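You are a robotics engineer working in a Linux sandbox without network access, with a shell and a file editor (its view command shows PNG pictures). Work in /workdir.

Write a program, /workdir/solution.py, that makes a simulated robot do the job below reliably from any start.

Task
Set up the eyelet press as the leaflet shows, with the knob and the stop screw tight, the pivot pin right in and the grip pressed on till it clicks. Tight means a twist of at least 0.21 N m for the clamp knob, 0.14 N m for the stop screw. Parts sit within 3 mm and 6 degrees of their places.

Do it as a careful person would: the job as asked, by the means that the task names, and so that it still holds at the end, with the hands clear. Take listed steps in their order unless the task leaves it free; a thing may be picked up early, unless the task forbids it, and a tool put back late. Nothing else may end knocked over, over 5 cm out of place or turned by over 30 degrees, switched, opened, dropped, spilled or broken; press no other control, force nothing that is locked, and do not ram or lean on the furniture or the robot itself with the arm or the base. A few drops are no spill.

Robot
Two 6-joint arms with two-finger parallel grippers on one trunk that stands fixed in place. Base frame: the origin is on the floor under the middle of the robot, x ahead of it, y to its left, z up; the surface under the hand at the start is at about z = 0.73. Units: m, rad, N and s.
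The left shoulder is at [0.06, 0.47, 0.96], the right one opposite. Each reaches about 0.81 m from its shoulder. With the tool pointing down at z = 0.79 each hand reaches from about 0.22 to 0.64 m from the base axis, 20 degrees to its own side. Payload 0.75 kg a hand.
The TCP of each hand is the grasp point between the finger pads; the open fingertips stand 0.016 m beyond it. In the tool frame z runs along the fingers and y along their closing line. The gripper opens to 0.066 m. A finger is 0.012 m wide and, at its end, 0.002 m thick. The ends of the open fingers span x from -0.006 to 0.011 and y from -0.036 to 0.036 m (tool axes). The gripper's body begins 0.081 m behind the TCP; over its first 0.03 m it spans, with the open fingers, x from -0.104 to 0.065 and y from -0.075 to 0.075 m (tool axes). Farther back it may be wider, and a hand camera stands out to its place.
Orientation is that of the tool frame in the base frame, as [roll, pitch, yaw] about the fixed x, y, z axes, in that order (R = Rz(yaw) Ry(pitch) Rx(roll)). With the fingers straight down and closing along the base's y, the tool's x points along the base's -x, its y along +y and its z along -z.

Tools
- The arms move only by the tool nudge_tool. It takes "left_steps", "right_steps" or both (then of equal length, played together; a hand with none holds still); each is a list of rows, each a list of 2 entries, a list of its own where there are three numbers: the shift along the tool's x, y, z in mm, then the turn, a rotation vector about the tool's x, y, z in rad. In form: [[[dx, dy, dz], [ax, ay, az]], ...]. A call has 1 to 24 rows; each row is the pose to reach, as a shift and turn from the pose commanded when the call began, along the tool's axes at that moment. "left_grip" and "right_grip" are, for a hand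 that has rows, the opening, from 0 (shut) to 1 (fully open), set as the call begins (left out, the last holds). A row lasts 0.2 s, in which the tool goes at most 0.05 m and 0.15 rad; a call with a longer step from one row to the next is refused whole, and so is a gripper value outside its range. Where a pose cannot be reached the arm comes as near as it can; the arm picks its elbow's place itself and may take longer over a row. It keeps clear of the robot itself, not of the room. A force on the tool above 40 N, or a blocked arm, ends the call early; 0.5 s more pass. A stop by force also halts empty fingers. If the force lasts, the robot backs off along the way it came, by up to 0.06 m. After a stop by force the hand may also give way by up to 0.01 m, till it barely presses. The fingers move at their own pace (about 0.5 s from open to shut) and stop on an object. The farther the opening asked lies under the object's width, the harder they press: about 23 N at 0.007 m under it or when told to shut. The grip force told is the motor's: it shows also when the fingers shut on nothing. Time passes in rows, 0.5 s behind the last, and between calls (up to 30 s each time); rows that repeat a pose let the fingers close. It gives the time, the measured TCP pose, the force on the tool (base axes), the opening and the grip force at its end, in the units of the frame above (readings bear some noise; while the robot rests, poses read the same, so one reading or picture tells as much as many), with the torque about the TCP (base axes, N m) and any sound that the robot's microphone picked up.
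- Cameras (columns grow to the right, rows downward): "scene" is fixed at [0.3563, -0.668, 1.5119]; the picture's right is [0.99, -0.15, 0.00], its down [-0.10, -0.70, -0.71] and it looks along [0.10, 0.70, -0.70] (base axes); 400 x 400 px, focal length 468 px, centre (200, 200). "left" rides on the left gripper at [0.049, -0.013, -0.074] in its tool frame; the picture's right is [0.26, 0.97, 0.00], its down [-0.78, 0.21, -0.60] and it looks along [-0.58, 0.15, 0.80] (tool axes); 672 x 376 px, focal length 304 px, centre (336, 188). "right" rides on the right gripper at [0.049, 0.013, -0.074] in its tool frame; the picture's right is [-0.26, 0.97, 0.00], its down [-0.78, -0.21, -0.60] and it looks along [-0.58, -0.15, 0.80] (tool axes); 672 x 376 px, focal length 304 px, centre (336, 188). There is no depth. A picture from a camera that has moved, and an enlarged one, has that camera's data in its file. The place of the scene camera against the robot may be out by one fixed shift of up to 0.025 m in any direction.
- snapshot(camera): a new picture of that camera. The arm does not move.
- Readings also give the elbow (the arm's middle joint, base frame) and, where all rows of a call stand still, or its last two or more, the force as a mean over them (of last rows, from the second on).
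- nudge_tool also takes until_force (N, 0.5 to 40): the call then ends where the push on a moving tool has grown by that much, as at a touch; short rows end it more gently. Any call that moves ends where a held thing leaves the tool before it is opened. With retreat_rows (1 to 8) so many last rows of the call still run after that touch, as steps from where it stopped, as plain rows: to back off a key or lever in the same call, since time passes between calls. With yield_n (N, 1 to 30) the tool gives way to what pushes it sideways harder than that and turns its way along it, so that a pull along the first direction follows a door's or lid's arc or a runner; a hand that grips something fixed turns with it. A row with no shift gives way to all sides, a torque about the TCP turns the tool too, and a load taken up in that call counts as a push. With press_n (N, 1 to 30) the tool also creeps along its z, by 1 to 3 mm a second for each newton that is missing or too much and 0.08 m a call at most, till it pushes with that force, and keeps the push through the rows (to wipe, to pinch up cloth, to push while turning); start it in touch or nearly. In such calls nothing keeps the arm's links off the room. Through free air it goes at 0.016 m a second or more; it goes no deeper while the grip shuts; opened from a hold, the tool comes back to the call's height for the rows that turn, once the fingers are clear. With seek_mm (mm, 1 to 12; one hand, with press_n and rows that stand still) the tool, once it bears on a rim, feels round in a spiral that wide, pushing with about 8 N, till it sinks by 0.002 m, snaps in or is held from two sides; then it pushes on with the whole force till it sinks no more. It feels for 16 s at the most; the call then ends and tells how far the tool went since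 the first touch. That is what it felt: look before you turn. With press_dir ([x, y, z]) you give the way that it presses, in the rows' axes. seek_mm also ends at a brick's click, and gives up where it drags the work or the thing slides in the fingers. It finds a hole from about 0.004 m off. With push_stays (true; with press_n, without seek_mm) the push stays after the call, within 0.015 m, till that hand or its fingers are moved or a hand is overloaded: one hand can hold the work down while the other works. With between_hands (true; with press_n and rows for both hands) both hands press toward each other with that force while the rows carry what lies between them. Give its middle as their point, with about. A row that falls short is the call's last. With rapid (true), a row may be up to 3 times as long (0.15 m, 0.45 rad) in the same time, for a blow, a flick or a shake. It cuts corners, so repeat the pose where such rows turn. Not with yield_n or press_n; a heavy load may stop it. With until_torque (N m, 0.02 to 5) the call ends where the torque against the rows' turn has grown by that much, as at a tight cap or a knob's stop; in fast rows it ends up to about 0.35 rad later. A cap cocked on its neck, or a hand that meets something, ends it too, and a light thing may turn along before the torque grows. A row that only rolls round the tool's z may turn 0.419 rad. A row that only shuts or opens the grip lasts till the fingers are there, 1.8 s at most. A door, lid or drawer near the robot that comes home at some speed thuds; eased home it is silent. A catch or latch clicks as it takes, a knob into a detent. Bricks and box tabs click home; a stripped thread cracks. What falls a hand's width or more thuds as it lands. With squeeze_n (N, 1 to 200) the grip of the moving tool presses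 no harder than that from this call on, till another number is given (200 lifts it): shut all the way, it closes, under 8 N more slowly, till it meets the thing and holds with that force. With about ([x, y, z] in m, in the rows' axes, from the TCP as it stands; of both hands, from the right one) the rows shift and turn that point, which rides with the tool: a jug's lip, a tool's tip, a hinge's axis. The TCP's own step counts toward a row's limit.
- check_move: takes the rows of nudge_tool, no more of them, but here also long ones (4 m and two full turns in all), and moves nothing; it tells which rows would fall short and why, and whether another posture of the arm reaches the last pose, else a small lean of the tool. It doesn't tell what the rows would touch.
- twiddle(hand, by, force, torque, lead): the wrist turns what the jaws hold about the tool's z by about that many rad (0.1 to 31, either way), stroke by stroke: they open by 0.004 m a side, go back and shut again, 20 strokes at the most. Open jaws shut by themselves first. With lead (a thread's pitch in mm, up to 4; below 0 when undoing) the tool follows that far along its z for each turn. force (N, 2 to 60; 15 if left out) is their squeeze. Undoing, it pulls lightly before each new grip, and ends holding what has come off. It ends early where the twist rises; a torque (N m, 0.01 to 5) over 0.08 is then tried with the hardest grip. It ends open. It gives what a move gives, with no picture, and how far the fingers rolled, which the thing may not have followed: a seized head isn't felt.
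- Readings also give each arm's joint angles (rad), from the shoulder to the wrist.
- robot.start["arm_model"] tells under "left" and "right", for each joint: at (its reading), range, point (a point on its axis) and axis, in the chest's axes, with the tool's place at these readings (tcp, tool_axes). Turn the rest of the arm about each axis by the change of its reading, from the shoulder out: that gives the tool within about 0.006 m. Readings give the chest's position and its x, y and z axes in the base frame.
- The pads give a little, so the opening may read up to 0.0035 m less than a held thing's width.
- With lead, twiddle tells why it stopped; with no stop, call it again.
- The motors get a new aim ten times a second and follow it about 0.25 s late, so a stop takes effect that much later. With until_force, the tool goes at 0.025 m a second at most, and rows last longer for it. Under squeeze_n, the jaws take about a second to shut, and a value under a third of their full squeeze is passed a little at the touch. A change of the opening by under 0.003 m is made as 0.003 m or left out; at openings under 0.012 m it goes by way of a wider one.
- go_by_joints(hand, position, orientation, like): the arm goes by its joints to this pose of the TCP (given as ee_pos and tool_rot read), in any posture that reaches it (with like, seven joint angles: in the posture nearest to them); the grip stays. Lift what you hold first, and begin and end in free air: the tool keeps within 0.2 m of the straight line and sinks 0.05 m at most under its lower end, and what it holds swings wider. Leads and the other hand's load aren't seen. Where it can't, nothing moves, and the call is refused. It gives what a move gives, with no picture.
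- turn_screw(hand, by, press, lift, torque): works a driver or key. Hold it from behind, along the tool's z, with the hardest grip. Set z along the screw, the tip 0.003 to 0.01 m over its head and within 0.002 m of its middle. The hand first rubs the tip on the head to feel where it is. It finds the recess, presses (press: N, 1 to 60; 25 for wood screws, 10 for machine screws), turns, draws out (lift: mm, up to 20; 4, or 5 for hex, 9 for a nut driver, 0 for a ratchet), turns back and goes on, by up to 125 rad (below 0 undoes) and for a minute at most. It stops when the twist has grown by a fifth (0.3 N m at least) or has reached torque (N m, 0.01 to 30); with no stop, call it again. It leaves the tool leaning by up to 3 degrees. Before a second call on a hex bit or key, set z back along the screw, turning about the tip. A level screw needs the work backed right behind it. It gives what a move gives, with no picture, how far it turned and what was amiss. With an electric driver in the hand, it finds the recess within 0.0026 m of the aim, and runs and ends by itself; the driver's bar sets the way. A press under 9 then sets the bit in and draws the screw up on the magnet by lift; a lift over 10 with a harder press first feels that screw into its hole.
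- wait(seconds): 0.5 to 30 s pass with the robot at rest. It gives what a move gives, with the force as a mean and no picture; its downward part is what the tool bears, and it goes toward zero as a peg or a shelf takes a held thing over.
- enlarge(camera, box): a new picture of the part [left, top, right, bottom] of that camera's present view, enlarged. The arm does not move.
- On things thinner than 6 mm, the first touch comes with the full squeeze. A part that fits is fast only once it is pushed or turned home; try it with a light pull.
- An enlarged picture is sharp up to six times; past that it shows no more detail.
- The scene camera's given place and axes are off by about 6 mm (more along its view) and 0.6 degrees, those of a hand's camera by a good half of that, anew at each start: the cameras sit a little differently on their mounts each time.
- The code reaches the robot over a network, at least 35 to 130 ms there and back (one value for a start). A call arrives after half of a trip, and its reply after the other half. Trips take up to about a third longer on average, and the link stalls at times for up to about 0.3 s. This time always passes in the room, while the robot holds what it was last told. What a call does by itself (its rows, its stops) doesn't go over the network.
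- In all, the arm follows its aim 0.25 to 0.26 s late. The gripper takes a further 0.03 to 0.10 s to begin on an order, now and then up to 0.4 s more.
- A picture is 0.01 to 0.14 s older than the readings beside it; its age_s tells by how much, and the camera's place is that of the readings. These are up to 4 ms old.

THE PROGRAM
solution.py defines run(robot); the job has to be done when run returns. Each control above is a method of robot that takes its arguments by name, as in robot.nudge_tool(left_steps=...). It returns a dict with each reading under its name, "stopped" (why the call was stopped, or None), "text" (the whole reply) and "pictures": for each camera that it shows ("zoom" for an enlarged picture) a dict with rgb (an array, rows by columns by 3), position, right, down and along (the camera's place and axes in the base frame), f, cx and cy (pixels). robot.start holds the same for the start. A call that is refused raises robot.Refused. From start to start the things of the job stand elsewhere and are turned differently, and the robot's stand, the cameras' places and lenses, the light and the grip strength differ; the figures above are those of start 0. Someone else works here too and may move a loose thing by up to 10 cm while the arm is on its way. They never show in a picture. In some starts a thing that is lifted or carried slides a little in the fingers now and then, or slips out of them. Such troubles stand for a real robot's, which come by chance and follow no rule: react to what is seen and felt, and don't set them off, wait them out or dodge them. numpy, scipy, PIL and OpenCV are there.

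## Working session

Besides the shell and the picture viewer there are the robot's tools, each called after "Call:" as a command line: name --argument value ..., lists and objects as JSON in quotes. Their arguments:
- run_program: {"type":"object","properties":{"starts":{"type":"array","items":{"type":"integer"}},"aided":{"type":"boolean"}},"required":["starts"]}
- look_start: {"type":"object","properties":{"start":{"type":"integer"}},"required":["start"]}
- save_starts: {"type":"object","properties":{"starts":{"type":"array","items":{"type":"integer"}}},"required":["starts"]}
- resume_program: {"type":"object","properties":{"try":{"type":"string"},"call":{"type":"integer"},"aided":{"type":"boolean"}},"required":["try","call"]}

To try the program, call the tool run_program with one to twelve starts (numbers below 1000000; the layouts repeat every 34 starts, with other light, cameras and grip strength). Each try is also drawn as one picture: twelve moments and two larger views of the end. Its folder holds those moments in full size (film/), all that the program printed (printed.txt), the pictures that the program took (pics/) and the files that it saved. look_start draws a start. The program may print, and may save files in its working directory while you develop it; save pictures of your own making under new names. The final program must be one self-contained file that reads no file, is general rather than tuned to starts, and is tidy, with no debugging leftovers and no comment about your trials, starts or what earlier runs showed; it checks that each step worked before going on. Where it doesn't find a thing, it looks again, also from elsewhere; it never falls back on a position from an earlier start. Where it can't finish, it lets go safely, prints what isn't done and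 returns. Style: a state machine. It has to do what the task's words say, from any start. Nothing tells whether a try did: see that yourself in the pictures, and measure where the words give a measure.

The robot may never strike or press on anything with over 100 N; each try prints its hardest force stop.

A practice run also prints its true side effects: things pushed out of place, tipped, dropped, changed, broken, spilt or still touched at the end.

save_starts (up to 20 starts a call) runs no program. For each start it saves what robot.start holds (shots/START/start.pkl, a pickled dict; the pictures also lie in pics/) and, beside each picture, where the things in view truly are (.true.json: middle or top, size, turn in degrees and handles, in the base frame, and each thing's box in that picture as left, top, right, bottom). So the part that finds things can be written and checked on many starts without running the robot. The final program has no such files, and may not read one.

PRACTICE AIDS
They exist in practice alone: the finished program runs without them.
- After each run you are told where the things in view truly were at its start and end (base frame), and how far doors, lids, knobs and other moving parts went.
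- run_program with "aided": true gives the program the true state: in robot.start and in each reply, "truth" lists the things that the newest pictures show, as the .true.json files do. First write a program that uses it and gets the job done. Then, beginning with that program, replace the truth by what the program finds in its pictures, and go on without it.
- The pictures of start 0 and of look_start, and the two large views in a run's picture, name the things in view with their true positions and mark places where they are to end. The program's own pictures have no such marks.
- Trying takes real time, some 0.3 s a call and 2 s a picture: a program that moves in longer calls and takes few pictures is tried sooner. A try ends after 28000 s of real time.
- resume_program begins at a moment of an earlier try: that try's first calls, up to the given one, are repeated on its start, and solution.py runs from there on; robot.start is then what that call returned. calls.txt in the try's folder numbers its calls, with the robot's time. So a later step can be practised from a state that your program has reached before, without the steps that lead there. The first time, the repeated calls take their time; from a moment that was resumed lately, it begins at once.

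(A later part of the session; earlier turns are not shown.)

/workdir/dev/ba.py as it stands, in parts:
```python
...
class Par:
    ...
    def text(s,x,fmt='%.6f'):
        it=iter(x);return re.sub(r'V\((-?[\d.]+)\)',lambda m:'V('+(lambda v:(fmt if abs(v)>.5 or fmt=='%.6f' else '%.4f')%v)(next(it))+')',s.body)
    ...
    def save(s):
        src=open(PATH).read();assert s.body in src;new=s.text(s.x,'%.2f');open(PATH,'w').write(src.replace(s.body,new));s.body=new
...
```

Call:
run_program --starts '[330,331,332,333,334,335,336,337,338,339,340,341]'

```text
start 330: the program ran to its end; ended at 2174 s after 801 calls; force stops 0; side effects: none; picture: runs/083_start330/film.png
truly, at the start (base frame, m): die shoe middle [0.39, 0.061, 0.735], turned -77.0 degrees; eyelet die middle [0.275, -0.027, 0.742], turned -166.0 degrees; return spring middle [0.291, 0.275, 0.743], turned 147.0 degrees; press ram middle [0.402, 0.191, 0.797], turned -74.0 degrees; press lever middle [0.412, -0.285, 0.762], turned 119.0 degrees; pivot pin middle [0.371, -0.203, 0.755], turned -116.0 degrees; clamp knob middle [0.431, 0.242, 0.744], turned -167.0 degrees; stop screw middle [0.427, 0.122, 0.753], turned 118.0 degrees; lever grip middle [0.328, -0.298, 0.759], turned -117.0 degrees; tooling rack middle [0.35, 0.148, 0.752], turned -74.0 degrees; lever rest middle [0.374, -0.271, 0.742], turned -116.0 degrees; rewind button middle [0.283, 0.444, 0.747], turned -77.0 degrees; brake ring middle [0.34, 0.457, 0.751], turned -77.0 degrees
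truly, at the end (base frame, m): die shoe middle [0.423, -0.083, 0.749], turned -77.0 degrees; eyelet die middle [0.455, -0.075, 0.756], turned 101.0 degrees; press ram middle [0.455, -0.076, 0.831], turned -10.0 degrees; press lever middle [0.463, -0.114, 0.894], turned 104.0 degrees; pivot pin middle [0.436, -0.035, 0.894], turned -77.0 degrees; clamp knob middle [0.397, -0.089, 0.755], turned -66.0 degrees; stop screw middle [0.464, -0.113, 0.858], turned 140.0 degrees; lever grip middle [0.482, -0.201, 0.892], turned 16.0 degrees; spring drum middle [0.328, 0.508, 0.746], turned -77.0 degrees; rewind button middle [0.283, 0.444, 0.747], turned -77.0 degrees; brake ring middle [0.34, 0.457, 0.751], turned -77.0 degrees; small parts board middle [0.307, 0.475, 0.741], turned -77.0 degrees; sewing tape leaflet middle [0.517, 0.696, 0.863], turned -77.0 degrees
Trouble while fitting the knob: the knob is not where it was
Trouble while fitting the knob: there is no way to handle the knob
Trouble while fitting the screw: there is no way to handle the screw
The press is set up.

start 331: the program ran to its end; ended at 2214 s after 814 calls; force stops 0; side effects: none; picture: runs/083_start331/film.png
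truly, at the start (base frame, m): die shoe middle [0.563, 0.265, 0.735], turned 26.0 degrees; eyelet die middle [0.282, 0.173, 0.754], turned -144.0 degrees; return spring middle [0.382, 0.08, 0.743], turned -17.0 degrees; press ram middle [0.413, 0.208, 0.797], turned -100.0 degrees; press lever middle [0.369, -0.209, 0.762], turned 175.0 degrees; pivot pin middle [0.277, -0.198, 0.755], turned -60.0 degrees; clamp knob middle [0.568, 0.097, 0.744], turned 173.0 degrees; stop screw middle [0.32, 0.277, 0.738], turned -23.0 degrees; lever grip middle [0.333, -0.287, 0.759], turned -60.0 degrees; tooling rack middle [0.347, 0.192, 0.752], turned -100.0 degrees; lever rest middle [0.337, -0.233, 0.742], turned -60.0 degrees; rewind button middle [0.428, 0.446, 0.747], turned -92.0 degrees
truly, at the end (base frame, m): die shoe middle [0.428, -0.099, 0.749], turned -92.0 degrees; eyelet die middle [0.462, -0.1, 0.756], turned 114.0 degrees; press ram middle [0.462, -0.1, 0.831], turned -62.0 degrees; press lever middle [0.459, -0.14, 0.894], turned 88.0 degrees; pivot pin middle [0.454, -0.056, 0.894], turned -92.0 degrees; clamp knob middle [0.401, -0.098, 0.755], turned 98.0 degrees; stop screw middle [0.46, -0.138, 0.858], turned 67.0 degrees; lever grip middle [0.455, -0.228, 0.892], turned 0.0 degrees; board cover middle [0.393, -0.678, 0.743], turned -2.0 degrees; rewind button middle [0.428, 0.446, 0.747], turned -92.0 degrees; small parts board middle [0.459, 0.47, 0.741], turned -92.0 degrees; spring drum middle [0.488, 0.497, 0.746], turned -92.0 degrees; brake ring middle [0.486, 0.444, 0.751], turned -92.0 degrees
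The press is set up.

start 332: the program ran to its end; ended at 2023 s after 715 calls; force stops 0; side effects: none; picture: runs/083_start332/film.png
truly, at the start (base frame, m): die shoe middle [0.545, 0.1, 0.735], turned -157.0 degrees; eyelet die middle [0.234, 0.204, 0.742], turned -139.0 degrees; return spring middle [0.254, 0.393, 0.74], turned -174.0 degrees; press ram middle [0.31, 0.353, 0.797], turned -75.0 degrees; press lever middle [0.544, -0.156, 0.762], turned 124.0 degrees; pivot pin middle [0.495, -0.077, 0.755], turned -111.0 degrees; clamp knob middle [0.5, 0.341, 0.744], turned -1.0 degrees; stop screw middle [0.415, 0.206, 0.741], turned 122.0 degrees; lever grip middle [0.46, -0.176, 0.759], turned -112.0 degrees; lever rest middle [0.505, -0.145, 0.742], turned -111.0 degrees; tooling rack middle [0.257, 0.31, 0.752], turned -75.0 degrees; eyelet press leaflet middle [0.711, 0.189, 0.863], turned -86.0 degrees
truly, at the end (base frame, m): die shoe middle [0.395, 0.038, 0.749], turned -83.0 degrees; press ram middle [0.428, 0.042, 0.831], turned -124.0 degrees; press lever middle [0.432, 0.003, 0.894], turned 88.0 degrees; pivot pin middle [0.413, 0.084, 0.894], turned -85.0 degrees; clamp knob middle [0.368, 0.034, 0.755], turned 164.0 degrees; stop screw middle [0.432, 0.004, 0.858], turned -164.0 degrees; lever grip middle [0.443, -0.085, 0.893], turned 9.0 degrees; brake ring middle [0.362, 0.583, 0.751], turned -83.0 degrees; small parts board middle [0.331, 0.604, 0.741], turned -83.0 degrees; board cover middle [0.455, -0.539, 0.743], turned 7.0 degrees; tooling rack middle [0.257, 0.31, 0.752], turned -75.0 degrees
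The press is set up.

start 333: the program ran to its end; ended at 2386 s after 846 calls; force stops 0; side effects: none; picture: runs/083_start333/film.png
truly, at the start (base frame, m): die shoe middle [0.313, 0.141, 0.735], turned -173.0 degrees; eyelet die middle [0.332, 0.352, 0.742], turned -74.0 degrees; return spring middle [0.408, 0.093, 0.743], turned 113.0 degrees; press ram middle [0.472, 0.482, 0.797], turned -86.0 degrees; press lever middle [0.493, -0.062, 0.762], turned 149.0 degrees; pivot pin middle [0.415, -0.011, 0.755], turned -86.0 degrees; clamp knob middle [0.458, 0.338, 0.744], turned 116.0 degrees; stop screw middle [0.4, 0.399, 0.753], turned -16.0 degrees; lever grip middle [0.426, -0.116, 0.759], turned -86.0 degrees; lever rest middle [0.453, -0.069, 0.742], turned -86.0 degrees
truly, at the end (base frame, m): die shoe middle [0.442, 0.145, 0.749], turned -78.0 degrees; eyelet die middle [0.474, 0.152, 0.756], turned 175.0 degrees; press ram middle [0.475, 0.152, 0.831], turned 173.0 degrees; press lever middle [0.483, 0.114, 0.894], turned 101.0 degrees; pivot pin middle [0.456, 0.193, 0.894], turned -78.0 degrees; clamp knob middle [0.416, 0.14, 0.755], turned -172.0 degrees; stop screw middle [0.483, 0.115, 0.858], turned -137.0 degrees; lever grip middle [0.501, 0.027, 0.893], turned 13.0 degrees; tooling rack middle [0.412, 0.449, 0.752], turned -86.0 degrees
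Trouble while fitting the shoe: the left arm was stopped: the held thing left the tool
Trouble while fitting the shoe: the shoe lies otherwise than was thought
Trouble while fitting the spring: the spring is not where it was
Trouble while fitting the lever: the lever lies otherwise than was thought
Trouble while fitting the lever: the lever's width shows that it lies on another side
The press is set up.

start 334: the program ran to its end; ended at 2362 s after 859 calls; force stops 0; side effects: none; picture: runs/083_start334/film.png
truly, at the start (base frame, m): die shoe middle [0.257, 0.059, 0.735], turned -76.0 degrees; eyelet die middle [0.356, 0.376, 0.74], turned -1.0 degrees; return spring middle [0.334, -0.03, 0.743], turned 122.0 degrees; press ram middle [0.32, 0.334, 0.797], turned -39.0 degrees; press lever middle [0.588, -0.117, 0.762], turned 146.0 degrees; pivot pin middle [0.514, -0.062, 0.755], turned -90.0 degrees; clamp knob middle [0.471, 0.209, 0.744], turned 103.0 degrees; stop screw middle [0.351, 0.133, 0.741], turned 64.0 degrees; lever grip middle [0.519, -0.167, 0.759], turned -90.0 degrees; tooling rack middle [0.303, 0.268, 0.752], turned -39.0 degrees; eyelet press leaflet middle [0.637, 0.326, 0.863], turned -47.0 degrees; lever rest middle [0.548, -0.122, 0.742], turned -89.0 degrees
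truly, at the end (base frame, m): die shoe middle [0.447, 0.029, 0.749], turned -54.0 degrees; eyelet die middle [0.474, 0.048, 0.756], turned 44.0 degrees; return spring middle [0.474, 0.048, 0.863], turned 120.0 degrees; press ram middle [0.474, 0.048, 0.831], turned -29.0 degrees; press lever middle [0.497, 0.017, 0.894], turned -51.0 degrees; pivot pin middle [0.44, 0.079, 0.894], turned -54.0 degrees; clamp knob middle [0.425, 0.013, 0.755], turned 143.0 degrees; stop screw middle [0.496, 0.017, 0.858], turned -77.0 degrees; lever grip middle [0.55, -0.055, 0.893], turned 37.0 degrees; sewing tape leaflet middle [0.225, 0.782, 0.863], turned -54.0 degrees; small parts board middle [0.119, 0.495, 0.741], turned -54.0 degrees
Trouble while fitting the lever: the lever lies otherwise than was thought
The press is set up.

start 335: the program ran to its end; ended at 1943 s after 730 calls; force stops 0; side effects: none; picture: runs/083_start335/film.png
truly, at the start (base frame, m): die shoe middle [0.478, 0.227, 0.735], turned 6.0 degrees; eyelet die middle [0.464, 0.394, 0.742], turned 61.0 degrees; return spring middle [0.288, 0.208, 0.743], turned 118.0 degrees; press ram middle [0.367, 0.434, 0.797], turned -88.0 degrees; press lever middle [0.424, -0.12, 0.762], turned 118.0 degrees; pivot pin middle [0.384, -0.037, 0.755], turned -117.0 degrees; clamp knob middle [0.432, 0.465, 0.744], turned 77.0 degrees; stop screw middle [0.277, 0.41, 0.753], turned -74.0 degrees; lever grip middle [0.339, -0.132, 0.759], turned -117.0 degrees; lever rest middle [0.387, -0.106, 0.742], turned -117.0 degrees; tooling rack middle [0.306, 0.404, 0.752], turned -88.0 degrees; eyelet press leaflet middle [0.697, 0.131, 0.863], turned -78.0 degrees
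truly, at the end (base frame, m): die shoe middle [0.366, 0.101, 0.749], turned -86.0 degrees; eyelet die middle [0.399, 0.103, 0.756], turned -9.0 degrees; return spring middle [0.399, 0.103, 0.863], turned 15.0 degrees; press ram middle [0.399, 0.103, 0.831], turned -165.0 degrees; press lever middle [0.403, 0.064, 0.894], turned 96.0 degrees; pivot pin middle [0.385, 0.146, 0.894], turned -85.0 degrees; clamp knob middle [0.339, 0.098, 0.755], turned -139.0 degrees; stop screw middle [0.402, 0.065, 0.858], turned -139.0 degrees; lever grip middle [0.411, -0.024, 0.893], turned 7.0 degrees; brake ring middle [0.355, 0.646, 0.751], turned -85.0 degrees; small parts board middle [0.325, 0.669, 0.741], turned -85.0 degrees; tooling rack middle [0.306, 0.404, 0.752], turned -88.0 degrees; board cover middle [0.404, -0.479, 0.743], turned 5.0 degrees
The press is set up.

start 336: the program ran to its end; ended at 1960 s after 698 calls; force stops 0; side effects: none; picture: runs/083_start336/film.png
truly, at the start (base frame, m): die shoe middle [0.269, 0.265, 0.735], turned 0.0 degrees; eyelet die middle [0.268, 0.061, 0.742], turned 29.0 degrees; return spring middle [0.414, 0.285, 0.743], turned -111.0 degrees; press ram middle [0.508, 0.384, 0.797], turned -88.0 degrees; press lever middle [0.475, -0.169, 0.762], turned 168.0 degrees; pivot pin middle [0.386, -0.147, 0.755], turned -67.0 degrees; clamp knob middle [0.47, 0.214, 0.744], turned -91.0 degrees; stop screw middle [0.447, 0.354, 0.75], turned 122.0 degrees; lever grip middle [0.43, -0.242, 0.759], turned -67.0 degrees; lever rest middle [0.44, -0.189, 0.742], turned -67.0 degrees; tooling rack middle [0.447, 0.354, 0.752], turned -88.0 degrees
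truly, at the end (base frame, m): die shoe middle [0.397, 0.038, 0.749], turned -97.0 degrees; eyelet die middle [0.43, 0.033, 0.756], turned 154.0 degrees; return spring middle [0.43, 0.033, 0.863], turned -114.0 degrees; press ram middle [0.43, 0.034, 0.831], turned -163.0 degrees; press lever middle [0.424, -0.005, 0.894], turned 72.0 degrees; pivot pin middle [0.426, 0.079, 0.894], turned -97.0 degrees; clamp knob middle [0.37, 0.041, 0.755], turned -167.0 degrees; stop screw middle [0.425, -0.004, 0.858], turned 78.0 degrees; lever grip middle [0.414, -0.093, 0.893], turned -4.0 degrees; board cover middle [0.318, -0.537, 0.743], turned -7.0 degrees; rewind button middle [0.439, 0.581, 0.747], turned -97.0 degrees; small parts board middle [0.471, 0.603, 0.741], turned -97.0 degrees; brake ring middle [0.496, 0.575, 0.751], turned -97.0 degrees; tooling rack middle [0.445, 0.358, 0.752], turned -89.0 degrees
The press is set up.

start 337: the program ran to its end; ended at 2100 s after 731 calls; force stops 0; side effects: none; picture: runs/083_start337/film.png
truly, at the start (base frame, m): die shoe middle [0.233, -0.072, 0.735], turned 180.0 degrees; eyelet die middle [0.241, 0.384, 0.754], turned -149.0 degrees; return spring middle [0.47, 0.26, 0.743], turned -109.0 degrees; press ram middle [0.361, 0.349, 0.797], turned -107.0 degrees; press lever middle [0.496, -0.168, 0.762], turned 167.0 degrees; pivot pin middle [0.407, -0.144, 0.755], turned -68.0 degrees; clamp knob middle [0.412, 0.192, 0.744], turned 3.0 degrees; stop screw middle [0.339, 0.181, 0.741], turned -52.0 degrees; lever grip middle [0.449, -0.24, 0.759], turned -68.0 degrees; lever rest middle [0.46, -0.187, 0.742], turned -68.0 degrees; tooling rack middle [0.294, 0.341, 0.752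], turned -107.0 degrees
truly, at the end (base frame, m): die shoe middle [0.341, 0.021, 0.749], turned -85.0 degrees; eyelet die middle [0.374, 0.024, 0.756], turned -16.0 degrees; return spring middle [0.374, 0.024, 0.863], turned -157.0 degrees; press ram middle [0.374, 0.024, 0.831], turned -174.0 degrees; press lever middle [0.378, -0.015, 0.894], turned 93.0 degrees; pivot pin middle [0.359, 0.067, 0.894], turned -85.0 degrees; clamp knob middle [0.314, 0.018, 0.755], turned 144.0 degrees; stop screw middle [0.377, -0.014, 0.858], turned -171.0 degrees; lever grip middle [0.387, -0.103, 0.893], turned 8.0 degrees; brake ring middle [0.321, 0.566, 0.751], turned -84.0 degrees; spring drum middle [0.315, 0.619, 0.746], turned -84.0 degrees; small parts board middle [0.29, 0.588, 0.741], turned -84.0 degrees; board cover middle [0.388, -0.558, 0.743], turned 6.0 degrees; tooling rack middle [0.294, 0.341, 0.752], turned -107.0 degrees; sewing tape leaflet middle [0.525, 0.784, 0.863], turned -84.0 degrees; lower tape shell middle [0.201, 0.854, 0.74], turned -104.0 degrees
Trouble while fitting the shoe: there is no way to handle the shoe
Trouble while fitting the lever: the lever lies otherwise than was thought
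The press is set up.

start 338: the program ran to its end; ended at 2226 s after 824 calls; force stops 0; side effects: none; picture: runs/083_start338/film.png
truly, at the start (base frame, m): die shoe middle [0.519, 0.047, 0.735], turned 14.0 degrees; eyelet die middle [0.24, 0.082, 0.742], turned -107.0 degrees; return spring middle [0.257, 0.041, 0.743], turned -174.0 degrees; press ram middle [0.332, 0.275, 0.797], turned -69.0 degrees; press lever middle [0.554, -0.183, 0.762], turned 151.0 degrees; pivot pin middle [0.475, -0.135, 0.755], turned -85.0 degrees; clamp knob middle [0.459, 0.277, 0.744], turned 69.0 degrees; stop screw middle [0.416, 0.157, 0.741], turned 166.0 degrees; lever grip middle [0.489, -0.239, 0.759], turned -85.0 degrees; tooling rack middle [0.285, 0.226, 0.752], turned -69.0 degrees; lever rest middle [0.514, -0.191, 0.742], turned -85.0 degrees; eyelet press leaflet middle [0.661, 0.133, 0.863], turned -80.0 degrees
truly, at the end (base frame, m): die shoe middle [0.387, -0.046, 0.749], turned -76.0 degrees; return spring middle [0.419, -0.039, 0.863], turned 118.0 degrees; press ram middle [0.419, -0.038, 0.831], turned -138.0 degrees; press lever middle [0.428, -0.077, 0.894], turned 103.0 degrees; pivot pin middle [0.399, 0.002, 0.894], turned -75.0 degrees; clamp knob middle [0.361, -0.053, 0.755], turned 158.0 degrees; stop screw middle [0.429, -0.075, 0.858], turned 179.0 degrees; lever grip middle [0.451, -0.162, 0.892], turned 17.0 degrees; brake ring middle [0.285, 0.49, 0.751], turned -75.0 degrees; small parts board middle [0.251, 0.507, 0.741], turned -75.0 degrees; sewing tape leaflet middle [0.454, 0.735, 0.863], turned -75.0 degrees; board cover middle [0.521, -0.611, 0.743], turned 15.0 degrees
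Trouble while fitting the lever: the fingers missed the pin
Trouble while fitting the lever: there is no way to handle the pin
The press is set up.

start 339: the program ran to its end; ended at 2145 s after 785 calls; force stops 0; side effects: none; picture: runs/083_start339/film.png
truly, at the start (base frame, m): die shoe middle [0.512, 0.08, 0.735], turned 180.0 degrees; eyelet die middle [0.245, 0.085, 0.742], turned -37.0 degrees; return spring middle [0.332, 0.083, 0.743], turned 76.0 degrees; press ram middle [0.399, 0.265, 0.797], turned -73.0 degrees; press lever middle [0.48, -0.247, 0.762], turned 150.0 degrees; pivot pin middle [0.402, -0.199, 0.755], turned -85.0 degrees; clamp knob middle [0.439, 0.213, 0.756], turned 173.0 degrees; stop screw middle [0.31, 0.227, 0.753], turned -68.0 degrees; lever grip middle [0.415, -0.303, 0.759], turned -85.0 degrees; tooling rack middle [0.348, 0.22, 0.752], turned -73.0 degrees; lever rest middle [0.441, -0.256, 0.742], turned -85.0 degrees
truly, at the end (base frame, m): die shoe middle [0.411, -0.061, 0.749], turned -90.0 degrees; eyelet die middle [0.444, -0.061, 0.756], turned -155.0 degrees; return spring middle [0.444, -0.061, 0.863], turned 92.0 degrees; press ram middle [0.443, -0.061, 0.831], turned 72.0 degrees; press lever middle [0.443, -0.101, 0.894], turned 91.0 degrees; pivot pin middle [0.434, -0.017, 0.894], turned -90.0 degrees; clamp knob middle [0.383, -0.061, 0.755], turned 162.0 degrees; stop screw middle [0.443, -0.099, 0.858], turned 153.0 degrees; lever grip middle [0.444, -0.189, 0.892], turned 3.0 degrees; board cover middle [0.398, -0.641, 0.743], turned 0.0 degrees; small parts board middle [0.419, 0.509, 0.741], turned -90.0 degrees; brake ring middle [0.447, 0.484, 0.751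], turned -90.0 degrees; lower tape shell middle [0.357, 0.782, 0.74], turned -110.0 degrees
The press is set up.

start 340: the program ran to its end; ended at 2440 s after 901 calls; force stops 0; side effects: none; picture: runs/083_start340/film.png
truly, at the start (base frame, m): die shoe middle [0.449, 0.027, 0.735], turned 37.0 degrees; eyelet die middle [0.529, 0.167, 0.742], turned 111.0 degrees; return spring middle [0.346, 0.043, 0.743], turned 83.0 degrees; press ram middle [0.462, 0.241, 0.797], turned -72.0 degrees; press lever middle [0.574, -0.23, 0.762], turned -171.0 degrees; pivot pin middle [0.483, -0.241, 0.755], turned -46.0 degrees; clamp knob middle [0.541, 0.322, 0.744], turned 20.0 degrees; stop screw middle [0.427, 0.302, 0.741], turned 154.0 degrees; lever grip middle [0.558, -0.314, 0.759], turned -46.0 degrees; tooling rack middle [0.411, 0.196, 0.752], turned -72.0 degrees; lever rest middle [0.549, -0.261, 0.742], turned -46.0 degrees
truly, at the end (base frame, m): die shoe middle [0.521, -0.047, 0.749], turned -76.0 degrees; eyelet die middle [0.552, -0.039, 0.756], turned -3.0 degrees; return spring middle [0.553, -0.039, 0.863], turned 62.0 degrees; press ram middle [0.553, -0.039, 0.831], turned 146.0 degrees; press lever middle [0.562, -0.078, 0.894], turned 109.0 degrees; pivot pin middle [0.533, 0.001, 0.894], turned -76.0 degrees; clamp knob middle [0.495, -0.054, 0.755], turned 109.0 degrees; stop screw middle [0.562, -0.076, 0.858], turned -78.0 degrees; lever grip middle [0.583, -0.164, 0.892], turned 15.0 degrees; rewind button middle [0.369, 0.477, 0.747], turned -76.0 degrees; spring drum middle [0.412, 0.542, 0.746], turned -76.0 degrees; small parts board middle [0.392, 0.508, 0.741], turned -76.0 degrees; brake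 ring middle [0.425, 0.49, 0.751], turned -76.0 degrees; lower tape shell middle [0.266, 0.759, 0.74], turned -96.0 degrees; tape spool middle [0.295, 0.848, 0.737], turned -61.0 degrees
The press is set up.

start 341: the program ran to its end; ended at 2190 s after 857 calls; force stops 0; side effects: none; picture: runs/083_start341/film.png
truly, at the start (base frame, m): die shoe middle [0.272, 0.179, 0.735], turned -92.0 degrees; eyelet die middle [0.334, 0.28, 0.742], turned 22.0 degrees; return spring middle [0.369, 0.029, 0.743], turned 145.0 degrees; press ram middle [0.371, 0.401, 0.797], turned -82.0 degrees; press lever middle [0.553, -0.067, 0.762], turned -172.0 degrees; pivot pin middle [0.461, -0.077, 0.755], turned -47.0 degrees; clamp knob middle [0.439, 0.298, 0.744], turned -92.0 degrees; stop screw middle [0.398, 0.261, 0.741], turned -12.0 degrees; lever grip middle [0.535, -0.151, 0.759], turned -47.0 degrees; lever rest middle [0.527, -0.098, 0.742], turned -47.0 degrees; tooling rack middle [0.313, 0.364, 0.752], turned -82.0 degrees
truly, at the end (base frame, m): die shoe middle [0.423, 0.096, 0.749], turned -77.0 degrees; eyelet die middle [0.455, 0.103, 0.756], turned -36.0 degrees; press ram middle [0.455, 0.104, 0.831], turned -148.0 degrees; press lever middle [0.464, 0.066, 0.894], turned 103.0 degrees; pivot pin middle [0.435, 0.145, 0.894], turned -77.0 degrees; clamp knob middle [0.397, 0.09, 0.755], turned -166.0 degrees; stop screw middle [0.464, 0.067, 0.858], turned -151.0 degrees; lever grip middle [0.484, -0.021, 0.892], turned 15.0 degrees; tooling rack middle [0.313, 0.364, 0.752], turned -82.0 degrees
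The press is set up.
```

```bash
cd /workdir; cmp solution.py dev/old/solution_082.py && echo same; ls runs/083_start336 runs/083_start336/film; cat dev/verd.py
```

```text
same
runs/083_start336:
calls.txt
film
film.png
pics
printed.txt
solution.py

runs/083_start336/film:
00_0s.png
01_47s.png
02_106s.png
03_182s.png
04_300s.png
05_472s.png
06_658s.png
07_861s.png
08_1067s.png
09_1321s.png
10_1624s.png
11_1960s.png
import sys,glob,re,numpy as np
for run in sys.argv[1:]:
  for f in sorted(glob.glob('/workdir/runs/%s_start*/log.txt'%run)):
    L=[l for l in open(f) if 'VERDICT' in l]
    if not L or 'set up' not in open(f[:-7]+'printed.txt').read(): continue
    d={n:np.array(v.split(),float) for n,v in re.findall(r'(\w+) \[([-\d ]+)\]',L[0])}
    ref=np.median([d[n] for n in('screw','ram','spring','knob','pin')],axis=0)
    S=[l for l in open(f) if 'seated lever' in l]
    print(f.split('/')[-2],*['%s %s'%(n,(v-ref).astype(int)) for n,v in d.items() if n in('lever','grip') or abs(v-ref).max()>1.5],'seen yaw',[re.findall(r'\[([-\d. ]+)\]',l)[-1].split()[-1] for l in S])
```

View /workdir/runs/083_start336/film.png

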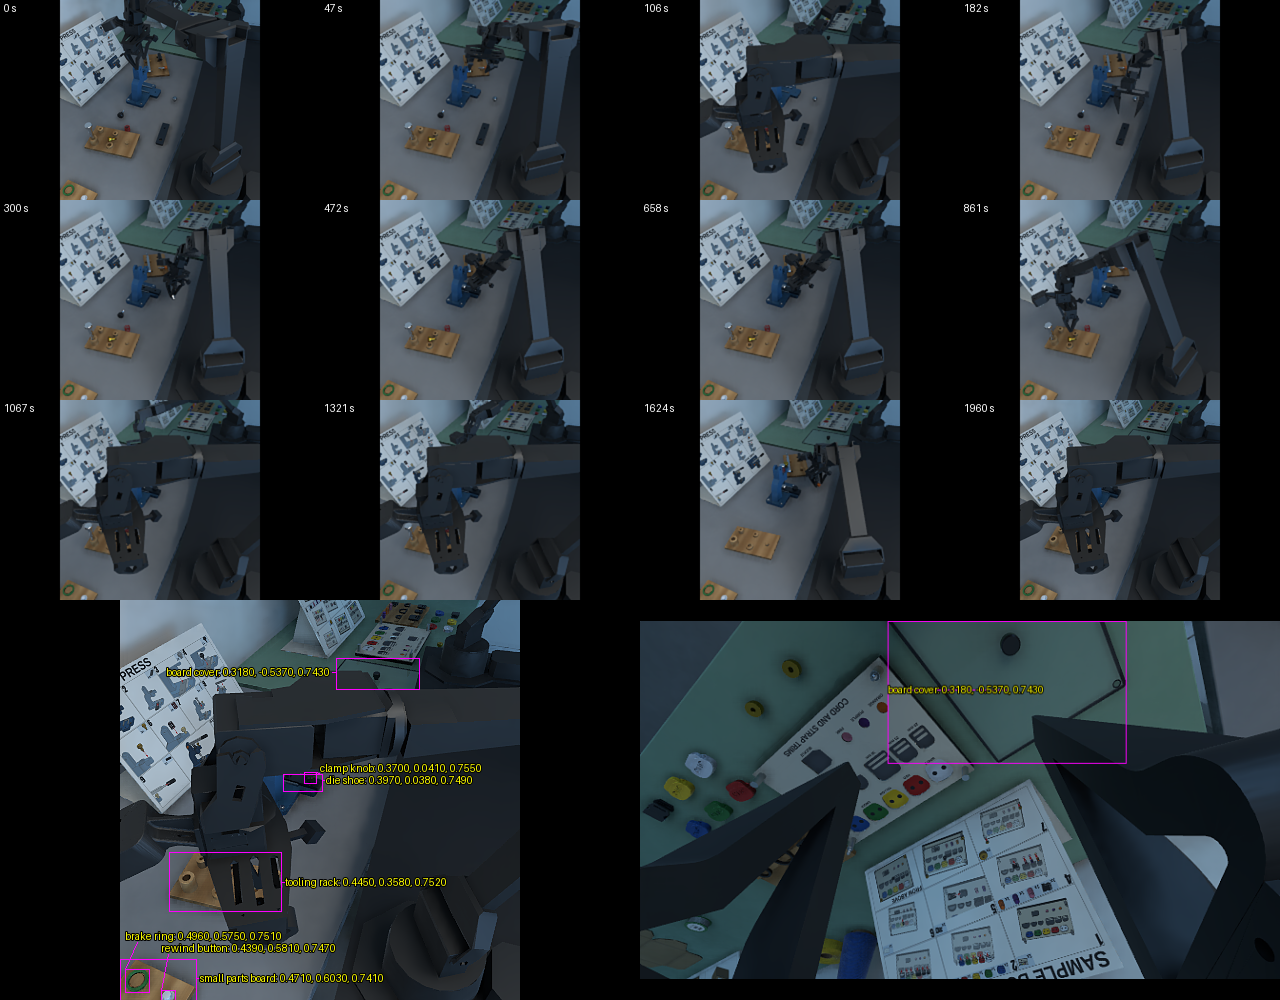

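```bash
cd /workdir; cat > dev/v83.py <<'E'
import numpy as np
D={330:dict(shoe=(423,-83,749),die=(455,-75,756),ram=(455,-76,831),lever=(463,-114,894),pin=(436,-35,894),knob=(397,-89,755),screw=(464,-113,858),grip=(482,-201,892),yaw=-77),
331:dict(shoe=(428,-99,749),die=(462,-100,756),ram=(462,-100,831),lever=(459,-140,894),pin=(454,-56,894),knob=(401,-98,755),screw=(460,-138,858),grip=(455,-228,892),yaw=-92),
332:dict(shoe=(395,38,749),ram=(428,42,831),lever=(432,3,894),pin=(413,84,894),knob=(368,34,755),screw=(432,4,858),grip=(443,-85,893),yaw=-83),
333:dict(shoe=(442,145,749),die=(474,152,756),ram=(475,152,831),lever=(483,114,894),pin=(456,193,894),knob=(416,140,755),screw=(483,115,858),grip=(501,27,893),yaw=-78),
334:dict(shoe=(447,29,749),die=(474,48,756),spring=(474,48,863),ram=(474,48,831),lever=(497,17,894),pin=(440,79,894),knob=(425,13,755),screw=(496,17,858),grip=(550,-55,893),yaw=-54),
335:dict(shoe=(366,101,749),die=(399,103,756),spring=(399,103,863),ram=(399,103,831),lever=(403,64,894),pin=(385,146,894),knob=(339,98,755),screw=(402,65,858),grip=(411,-24,893),yaw=-85),
336:dict(shoe=(397,38,749),die=(430,33,756),spring=(430,33,863),ram=(430,34,831),lever=(424,-5,894),pin=(426,79,894),knob=(370,41,755),screw=(425,-4,858),grip=(414,-93,893),yaw=-97),
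337:dict(shoe=(341,21,749),die=(374,24,756),spring=(374,24,863),ram=(374,24,831),lever=(378,-15,894),pin=(359,67,894),knob=(314,18,755),screw=(377,-14,858),grip=(387,-103,893),yaw=-84),
338:dict(shoe=(387,-46,749),spring=(419,-39,863),ram=(419,-38,831),lever=(428,-77,894),pin=(399,2,894),knob=(361,-53,755),screw=(429,-75,858),grip=(451,-162,892),yaw=-75),
339:dict(shoe=(411,-61,749),die=(444,-61,756),spring=(444,-61,863),ram=(443,-61,831),lever=(443,-101,894),pin=(434,-17,894),knob=(383,-61,755),screw=(443,-99,858),grip=(444,-189,892),yaw=-90),
340:dict(shoe=(521,-47,749),die=(552,-39,756),spring=(553,-39,863),ram=(553,-39,831),lever=(562,-78,894),pin=(533,1,894),knob=(495,-54,755),screw=(562,-76,858),grip=(583,-164,892),yaw=-76),
341:dict(shoe=(423,96,749),die=(455,103,756),ram=(455,104,831),lever=(464,66,894),pin=(435,145,894),knob=(397,90,755),screw=(464,67,858),grip=(484,-21,892),yaw=-77)}
for s,d in D.items():
    a=np.radians(d['yaw']+90);R=np.array([[np.cos(a),-np.sin(a),0],[np.sin(a),np.cos(a),0],[0,0,1]])
    o=(np.array(d['ram'])+np.array(d['screw'])+R@[0,38,0])/2;o[2]=730
    L={n:R.T@(np.array(v)-o) for n,v in d.items() if n!='yaw'}
    g=L['grip']-[0,44,164]
    print(s,*['%s %s'%(n[:3],','.join('%.0f'%(x+0.0) for x in v.round()+0.0)) for n,v in L.items()],'| lever yaw %.1f dip %.1f'%(np.degrees(g[0]/-g[1]),np.degrees(g[2]/-g[1])))
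E
python dev/v83.py; for s in 330 331 332 333 336 338 341; do echo $s $(ls runs/083_start$s/pics | wc -l) $(ls runs/083_start$s/pics | grep -v json | tail -12); done; tail -5 runs/083_start332/calls.txt | cut -c1-200
```

```text
330 sho -33,0,19 die 0,1,26 ram 0,0,101 lev -1,-39,164 pin -10,44,164 kno -60,0,25 scr 0,-38,128 gri -2,-128,162 | lever yaw -0.7 dip -0.7
331 sho -34,0,19 die 0,0,26 ram 0,0,101 lev -1,-40,164 pin -9,44,164 kno -61,0,25 scr 0,-38,128 gri -2,-128,162 | lever yaw -0.7 dip -0.7
332 sho -33,0,19 ram 0,0,101 lev 0,-39,164 pin -9,44,164 kno -60,-1,25 scr 0,-38,128 gri 0,-128,163 | lever yaw -0.1 dip -0.3
333 sho -34,0,19 die -1,0,26 ram 0,0,101 lev 0,-39,164 pin -10,44,164 kno -60,0,25 scr 0,-38,128 gri -1,-128,163 | lever yaw -0.2 dip -0.3
334 sho -33,1,19 die 0,0,26 spr 0,0,133 ram 0,0,101 lev 1,-39,164 pin -9,45,164 kno -60,0,25 scr 0,-38,128 gri 1,-128,163 | lever yaw 0.4 dip -0.3
335 sho -33,1,19 die 0,0,26 spr 0,0,133 ram 0,0,101 lev 1,-39,164 pin -10,44,164 kno -60,0,25 scr 0,-38,128 gri 1,-128,163 | lever yaw 0.3 dip -0.3
336 sho -33,0,19 die 0,-1,26 spr 0,-1,133 ram 0,0,101 lev -1,-39,164 pin -9,44,164 kno -60,0,25 scr 0,-38,128 gri 0,-128,163 | lever yaw -0.1 dip -0.3
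337 sho -33,1,19 die 0,0,26 spr 0,0,133 ram 0,0,101 lev 0,-39,164 pin -10,44,164 kno -60,0,25 scr 0,-38,128 gri 0,-128,163 | lever yaw 0.0 dip -0.3
338 sho -33,1,19 spr 0,-1,133 ram 0,0,101 lev -1,-40,164 pin -9,44,164 kno -60,1,25 scr 0,-38,128 gri -1,-128,162 | lever yaw -0.4 dip -0.7
339 sho -32,0,19 die 1,0,26 spr 1,0,133 ram 0,0,101 lev 0,-40,164 pin -9,44,164 kno -60,0,25 scr 0,-38,128 gri 1,-128,162 | lever yaw 0.3 dip -0.7
340 sho -33,0,19 die -1,0,26 spr 0,0,133 ram 0,0,101 lev -1,-40,164 pin -10,44,164 kno -60,0,25 scr 0,-38,128 gri -1,-129,162 | lever yaw -0.3 dip -0.7
341 sho -33,-1,19 die 0,-1,26 ram 0,0,101 lev 0,-39,164 pin -10,44,164 kno -60,-1,25 scr 0,-38,128 gri 0,-128,162 | lever yaw -0.0 dip -0.7
330 390 846_right.png 847_zoom.png 850_right.png 851_zoom.png 854_right.png 855_zoom.png 857_right.png 858_zoom.png 860_right.png 861_zoom.png 864_right.png 865_zoom.png
331 408 861_right.png 862_zoom.png 865_right.png 866_zoom.png 868_right.png 869_zoom.png 871_right.png 872_zoom.png 875_right.png 876_zoom.png 879_right.png 880_zoom.png
332 344 755_zoom.png 758_right.png 759_zoom.png 762_right.png 763_zoom.png 765_right.png 766_zoom.png 769_right.png 776_right.png 777_zoom.png 779_right.png 780_zoom.png
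333 414 882_right.png 883_zoom.png 885_right.png 886_zoom.png 888_right.png 889_zoom.png 905_right.png 906_zoom.png 908_right.png 909_zoom.png 911_right.png 912_zoom.png
336 340 744_right.png 745_zoom.png 747_right.png 748_zoom.png 751_right.png 752_zoom.png 754_right.png 755_zoom.png 757_right.png 758_zoom.png 761_right.png 762_zoom.png
338 394 870_right.png 871_zoom.png 874_right.png 875_zoom.png 878_right.png 879_zoom.png 881_right.png 882_zoom.png 885_right.png 886_zoom.png 889_right.png 890_zoom.png
341 538 906_right.png 907_zoom.png 909_right.png 910_zoom.png 912_right.png 913_zoom.png 915_right.png 916_zoom.png 918_right.png 919_zoom.png 922_right.png 923_zoom.png
711 2013.8 s nudge_tool
712 2013.9 s snapshot
713 2014.0 s enlarge
714 2019.9 s nudge_tool
715 2023.3 s nudge_tool
```

```bash
cd /workdir; cat > dev/m83.py <<'E'
import glob,sys,numpy as np
from PIL import Image,ImageDraw
out,first,last=sys.argv[1],int(sys.argv[2]),int(sys.argv[3]);starts=sys.argv[4:];W=210
n=first-last
M=Image.new('RGB',(W*n,W*len(starts)))
for r,s in enumerate(starts):
    F=sorted(glob.glob('runs/083_start%s/pics/*_zoom.png'%s),key=lambda f:int(f.split('/')[-1].split('_')[0]))
    F=F[len(F)-first:len(F)-last]
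    for c,f in enumerate(F):
        im=Image.open(f).convert('RGB');im.thumbnail((W,W))
        im=Image.fromarray((255*(np.array(im)/255)**0.6).astype('uint8'))
        ImageDraw.Draw(im).text((2,2),s+' '+f.split('/')[-1][:-9],fill='yellow');M.paste(im,(c*W,r*W))
M.save(out)
E
python dev/m83.py pics/m83.png 9 0 330 331 332 333 336 338 341
```

```text
(no output)
```

View /workdir/pics/m83.png

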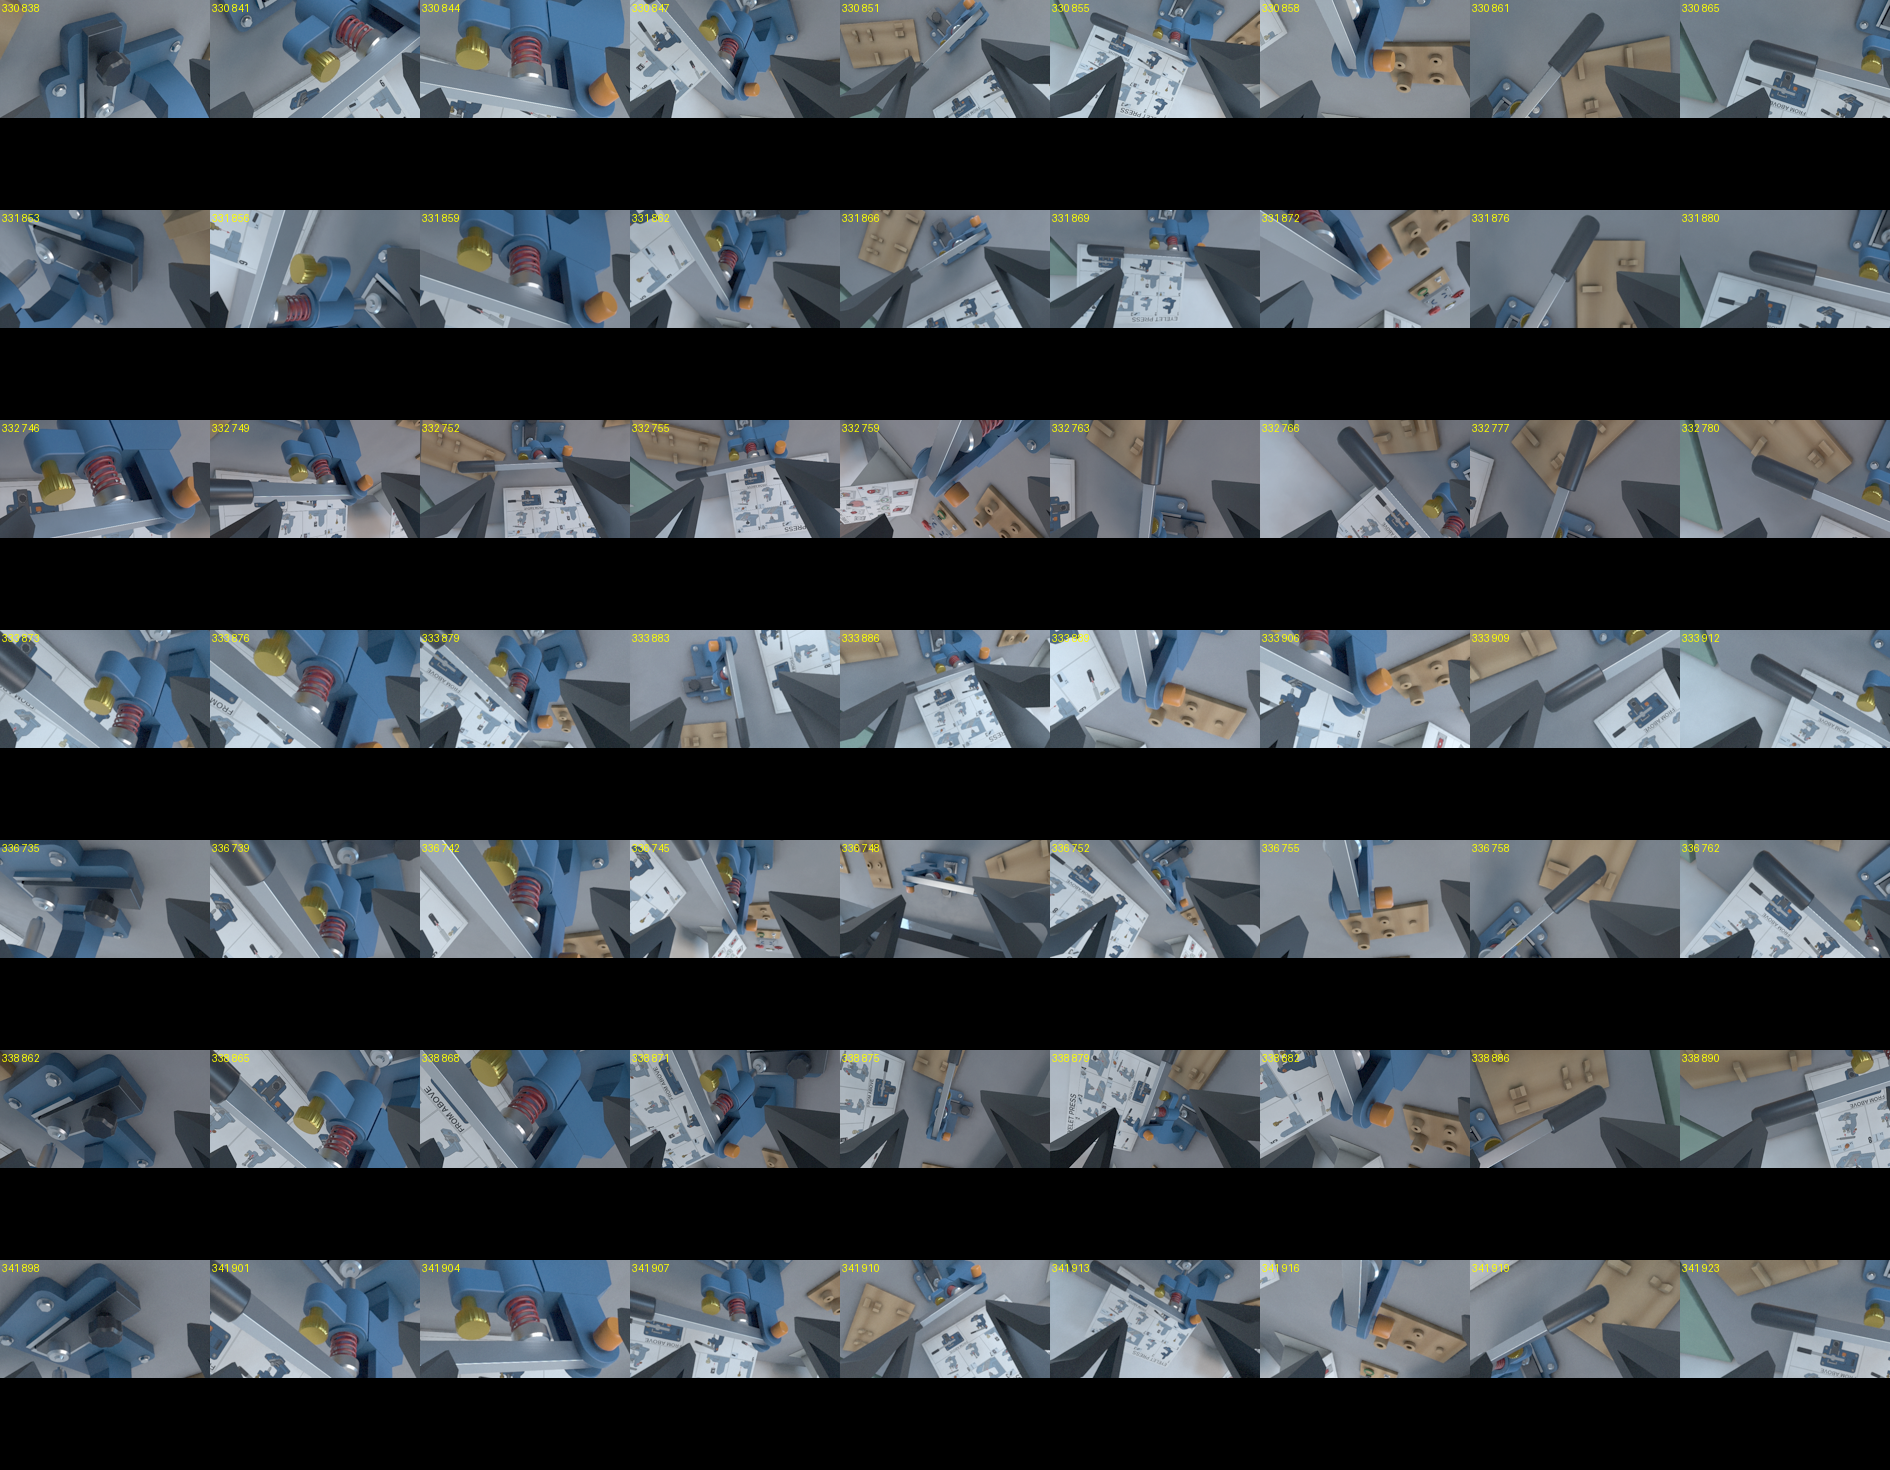

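```bash
cd /workdir; sed -i 's/W=210/W=330/' dev/m83.py; python dev/m83.py pics/m83b.png 13 9 332; cmp solution.py runs/083_start341/solution.py && echo "solution.py = tested file"; grep -n -E "^import|^from" solution.py; echo "-- leftovers:"; grep -n -i -E "\bnote\(|\bshow\(|open\(|truth|pickle|imwrite|imread|\.save\(|traceback|trial|earlier run|start [0-9]|TODO|debug" solution.py; echo "-- prints:"; grep -n "print(" solution.py | cut -c1-150; tail -4 solution.py; grep -n "def tighten" -A48 solution.py | cut -c1-160
```

```text
solution.py = tested file
6:import collections
7:import contextlib
8:import copy
9:import itertools
10:import math
11:from functools import lru_cache, partial
13:import cv2
14:import numpy as np
15:from scipy.spatial import ConvexHull
16:from scipy.spatial.distance import cdist
17:from scipy.spatial.transform import Rotation
-- leftovers:
2532:        """Sees a held part and its seat in one picture, and so learns how far the arm's readings drift from the truth."""
-- prints:
2901:                    print("Trouble while fitting the", self.part + ":", (last := str(trouble))[:80])
3161:                print("The", hand, "hand was held up on its way clear:", trouble)
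3165:        print("Not fitted, or not confirmed: " + ", ".join(due) if due else "The press is set up.")


def run(robot):
    Job(robot).run()
2800:    def tighten(self, name):
2801-        """Runs a thread down with a grip that slips before it strips; tells whether the twist grew by as much as is asked."""
2802-        sweep = best_sweep(name, self.calibration.press @ SEATS[name].T, self.spaces(name))
2803-        if not sweep:
2804-            raise Trouble("there is no way to turn the " + name)
2805-        hand, arm, height = sweep[0].hand, self.arms[sweep[0].hand], self.shortfall(name)
2806-        height = THREAD if height > THREAD - 0.002 else height
2807-        T = shifted(sweep[0].T, EZ * height)
2808-        sweep[0].opening = sweep[0].hold.width + 0.012
2809-        self.approach(hand, T, -T[:3, 2] * 0.04, sweep[0].opening)
2810-        self.sight_press(hand, [self.look(hand)])
2811-        arm.settle(T, PINCH, 0.001)
2812-        loose, felt = [0.1], 0
2813-        while height > (-0.3 if felt > 1 else -1.5) * PITCH:
2814-            turns, twist = self.stroke(sweep, max(height, 0), 22 if height > PITCH else 30)
2815-            height -= max(turns, 0.05) * PITCH
2816-            if height > PITCH:
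2817-                loose.append(twist)
2818-            else:
2819-                felt += twist - np.median(loose) > TWISTS[name]
2820-            if twist == math.inf and height < 0.3 * PITCH:
2821-                break
2822-        self.withdraw(hand)
2823-        return felt > 0
2824-
2825-    def engage(self, stance):
2826-        """Brings shut fingertips right behind a part that is to be pressed home, or grips it."""
2827-        hand, arm, out = stance.hand, self.arms[stance.hand], stance.place.exits[0]
2828-        if stance.hold.width:
2829-            self.approach(hand, stance.T, stance.back * 0.05, stance.opening)
2830-            self.sight_press(hand, [self.look(hand)])
2831-            arm.settle(stance.T, PINCH, (0.0015, 0.0006, 0.001))
2832-            arm.grip(0)
2833-        else:
2834-            self.approach(hand, stance.T, out, 0)
2835-            arm.settle(shifted(stance.T, unit(out) * 0.003), limit=0.001)
2836-
2837-    def poke(self, name, forces):
2838-        """Presses a part home, harder and harder; tells whether it clicked. With no room behind it, the shoe is gripped for this."""
2839-        P, way = self.things[name], -(self.things[name] @ REARS[name])[:3, 2]
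2840-        stance = best_poke(name, P, self.spaces(name))
2841-        if name == "shoe" and (stance is None or P[0, 3] < STAND_X + 0.215):
2842-            stroke = min(self.shortfall(name), 0.015 if "die" in self.placed else math.inf)
2843-            stance = best_grasp(name, P, [way * stroke], self.spaces(name))[1] or stance
2844-        if stance is None:
2845-            self.make_room(name)
2846-            return False
2847-        self.engage(stance)
2848-        arm, T = self.arms[stance.hand], shifted(stance.T, way * self.shortfall(name))
--
3108:    def tightening(self):
3109-        """Tightens a thread, and once more if the joints' friction hid the twist the first time."""
3110-        if self.tighten(self.part):
3111-            self.unfelt.discard(self.part)
3112-        elif self.part not in self.unfelt:
3113-            self.unfelt.add(self.part)
3114-            return self.checking
3115-        self.secured |= {self.part, SEATS[self.part].host}
3116-        self.checked -= {"die"} if self.part == "knob" else set()
3117-        return self.checking
3118-
3119-    def pressing(self):
3120-        """Presses the part home with the fingertips, harder each time that it has to be done again."""
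3121-        self.repeats[self.part] += 1
3122-        self.checked -= {"die"} if self.part == "shoe" else set()
3123-        if not self.poke(self.part, np.minimum(np.multiply(POKES[self.part], self.repeats[self.part]), 34)) and self.part == "grip":
3124-            raise Trouble("the grip has not clicked")
3125-        self.secured.add(self.part)
3126-        return self.checking
3127-
3128-    def straightening(self):
3129-        self.repeats["lever"] += 1
3130-        self.straighten()
3131-        return self.checking
3132-
3133-    def recovering(self):
3134-        """Finds out what the hands still hold and gets them clear; the part that gave trouble will be taken up afresh."""
3135-        for hand, (name, _) in list(self.held.items()):
3136-            self.arms[hand].grip(0)
3137-            if self.arms[hand].width < EMPTY:
3138-                self.things[name] = self.arms[hand].tool() @ self.held.pop(hand)[1]
3139-                if name == self.at_seat != "lever":
3140-                    self.placed.add(name)
3141-                else:
3142-                    self.forget(name)
3143-        if self.steadying and not (self.holder("lever") and "pin" in self.placed):
3144-            self.steadying, self.unwanted = None, set(MATES)
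3145-        self.unwanted.add(self.moving)
3146-        self.checked -= {"die", "spring"} if self.part == "ram" else {SEATS[self.part].host} - self.secured
3147-        for hand in set(HANDS) - {self.steadying}:
3148-            self.withdraw(hand)
3149-        return self.choosing if self.calibrated else self.calibrating
3150-
3151-    def finishing(self):
3152-        """Lays down what the hands still hold, takes them clear of the press and reports."""
3153-        self.steadying = None
3154-        for hand in HANDS * 2:
3155-            try:
3156-                if hand in self.held:
```

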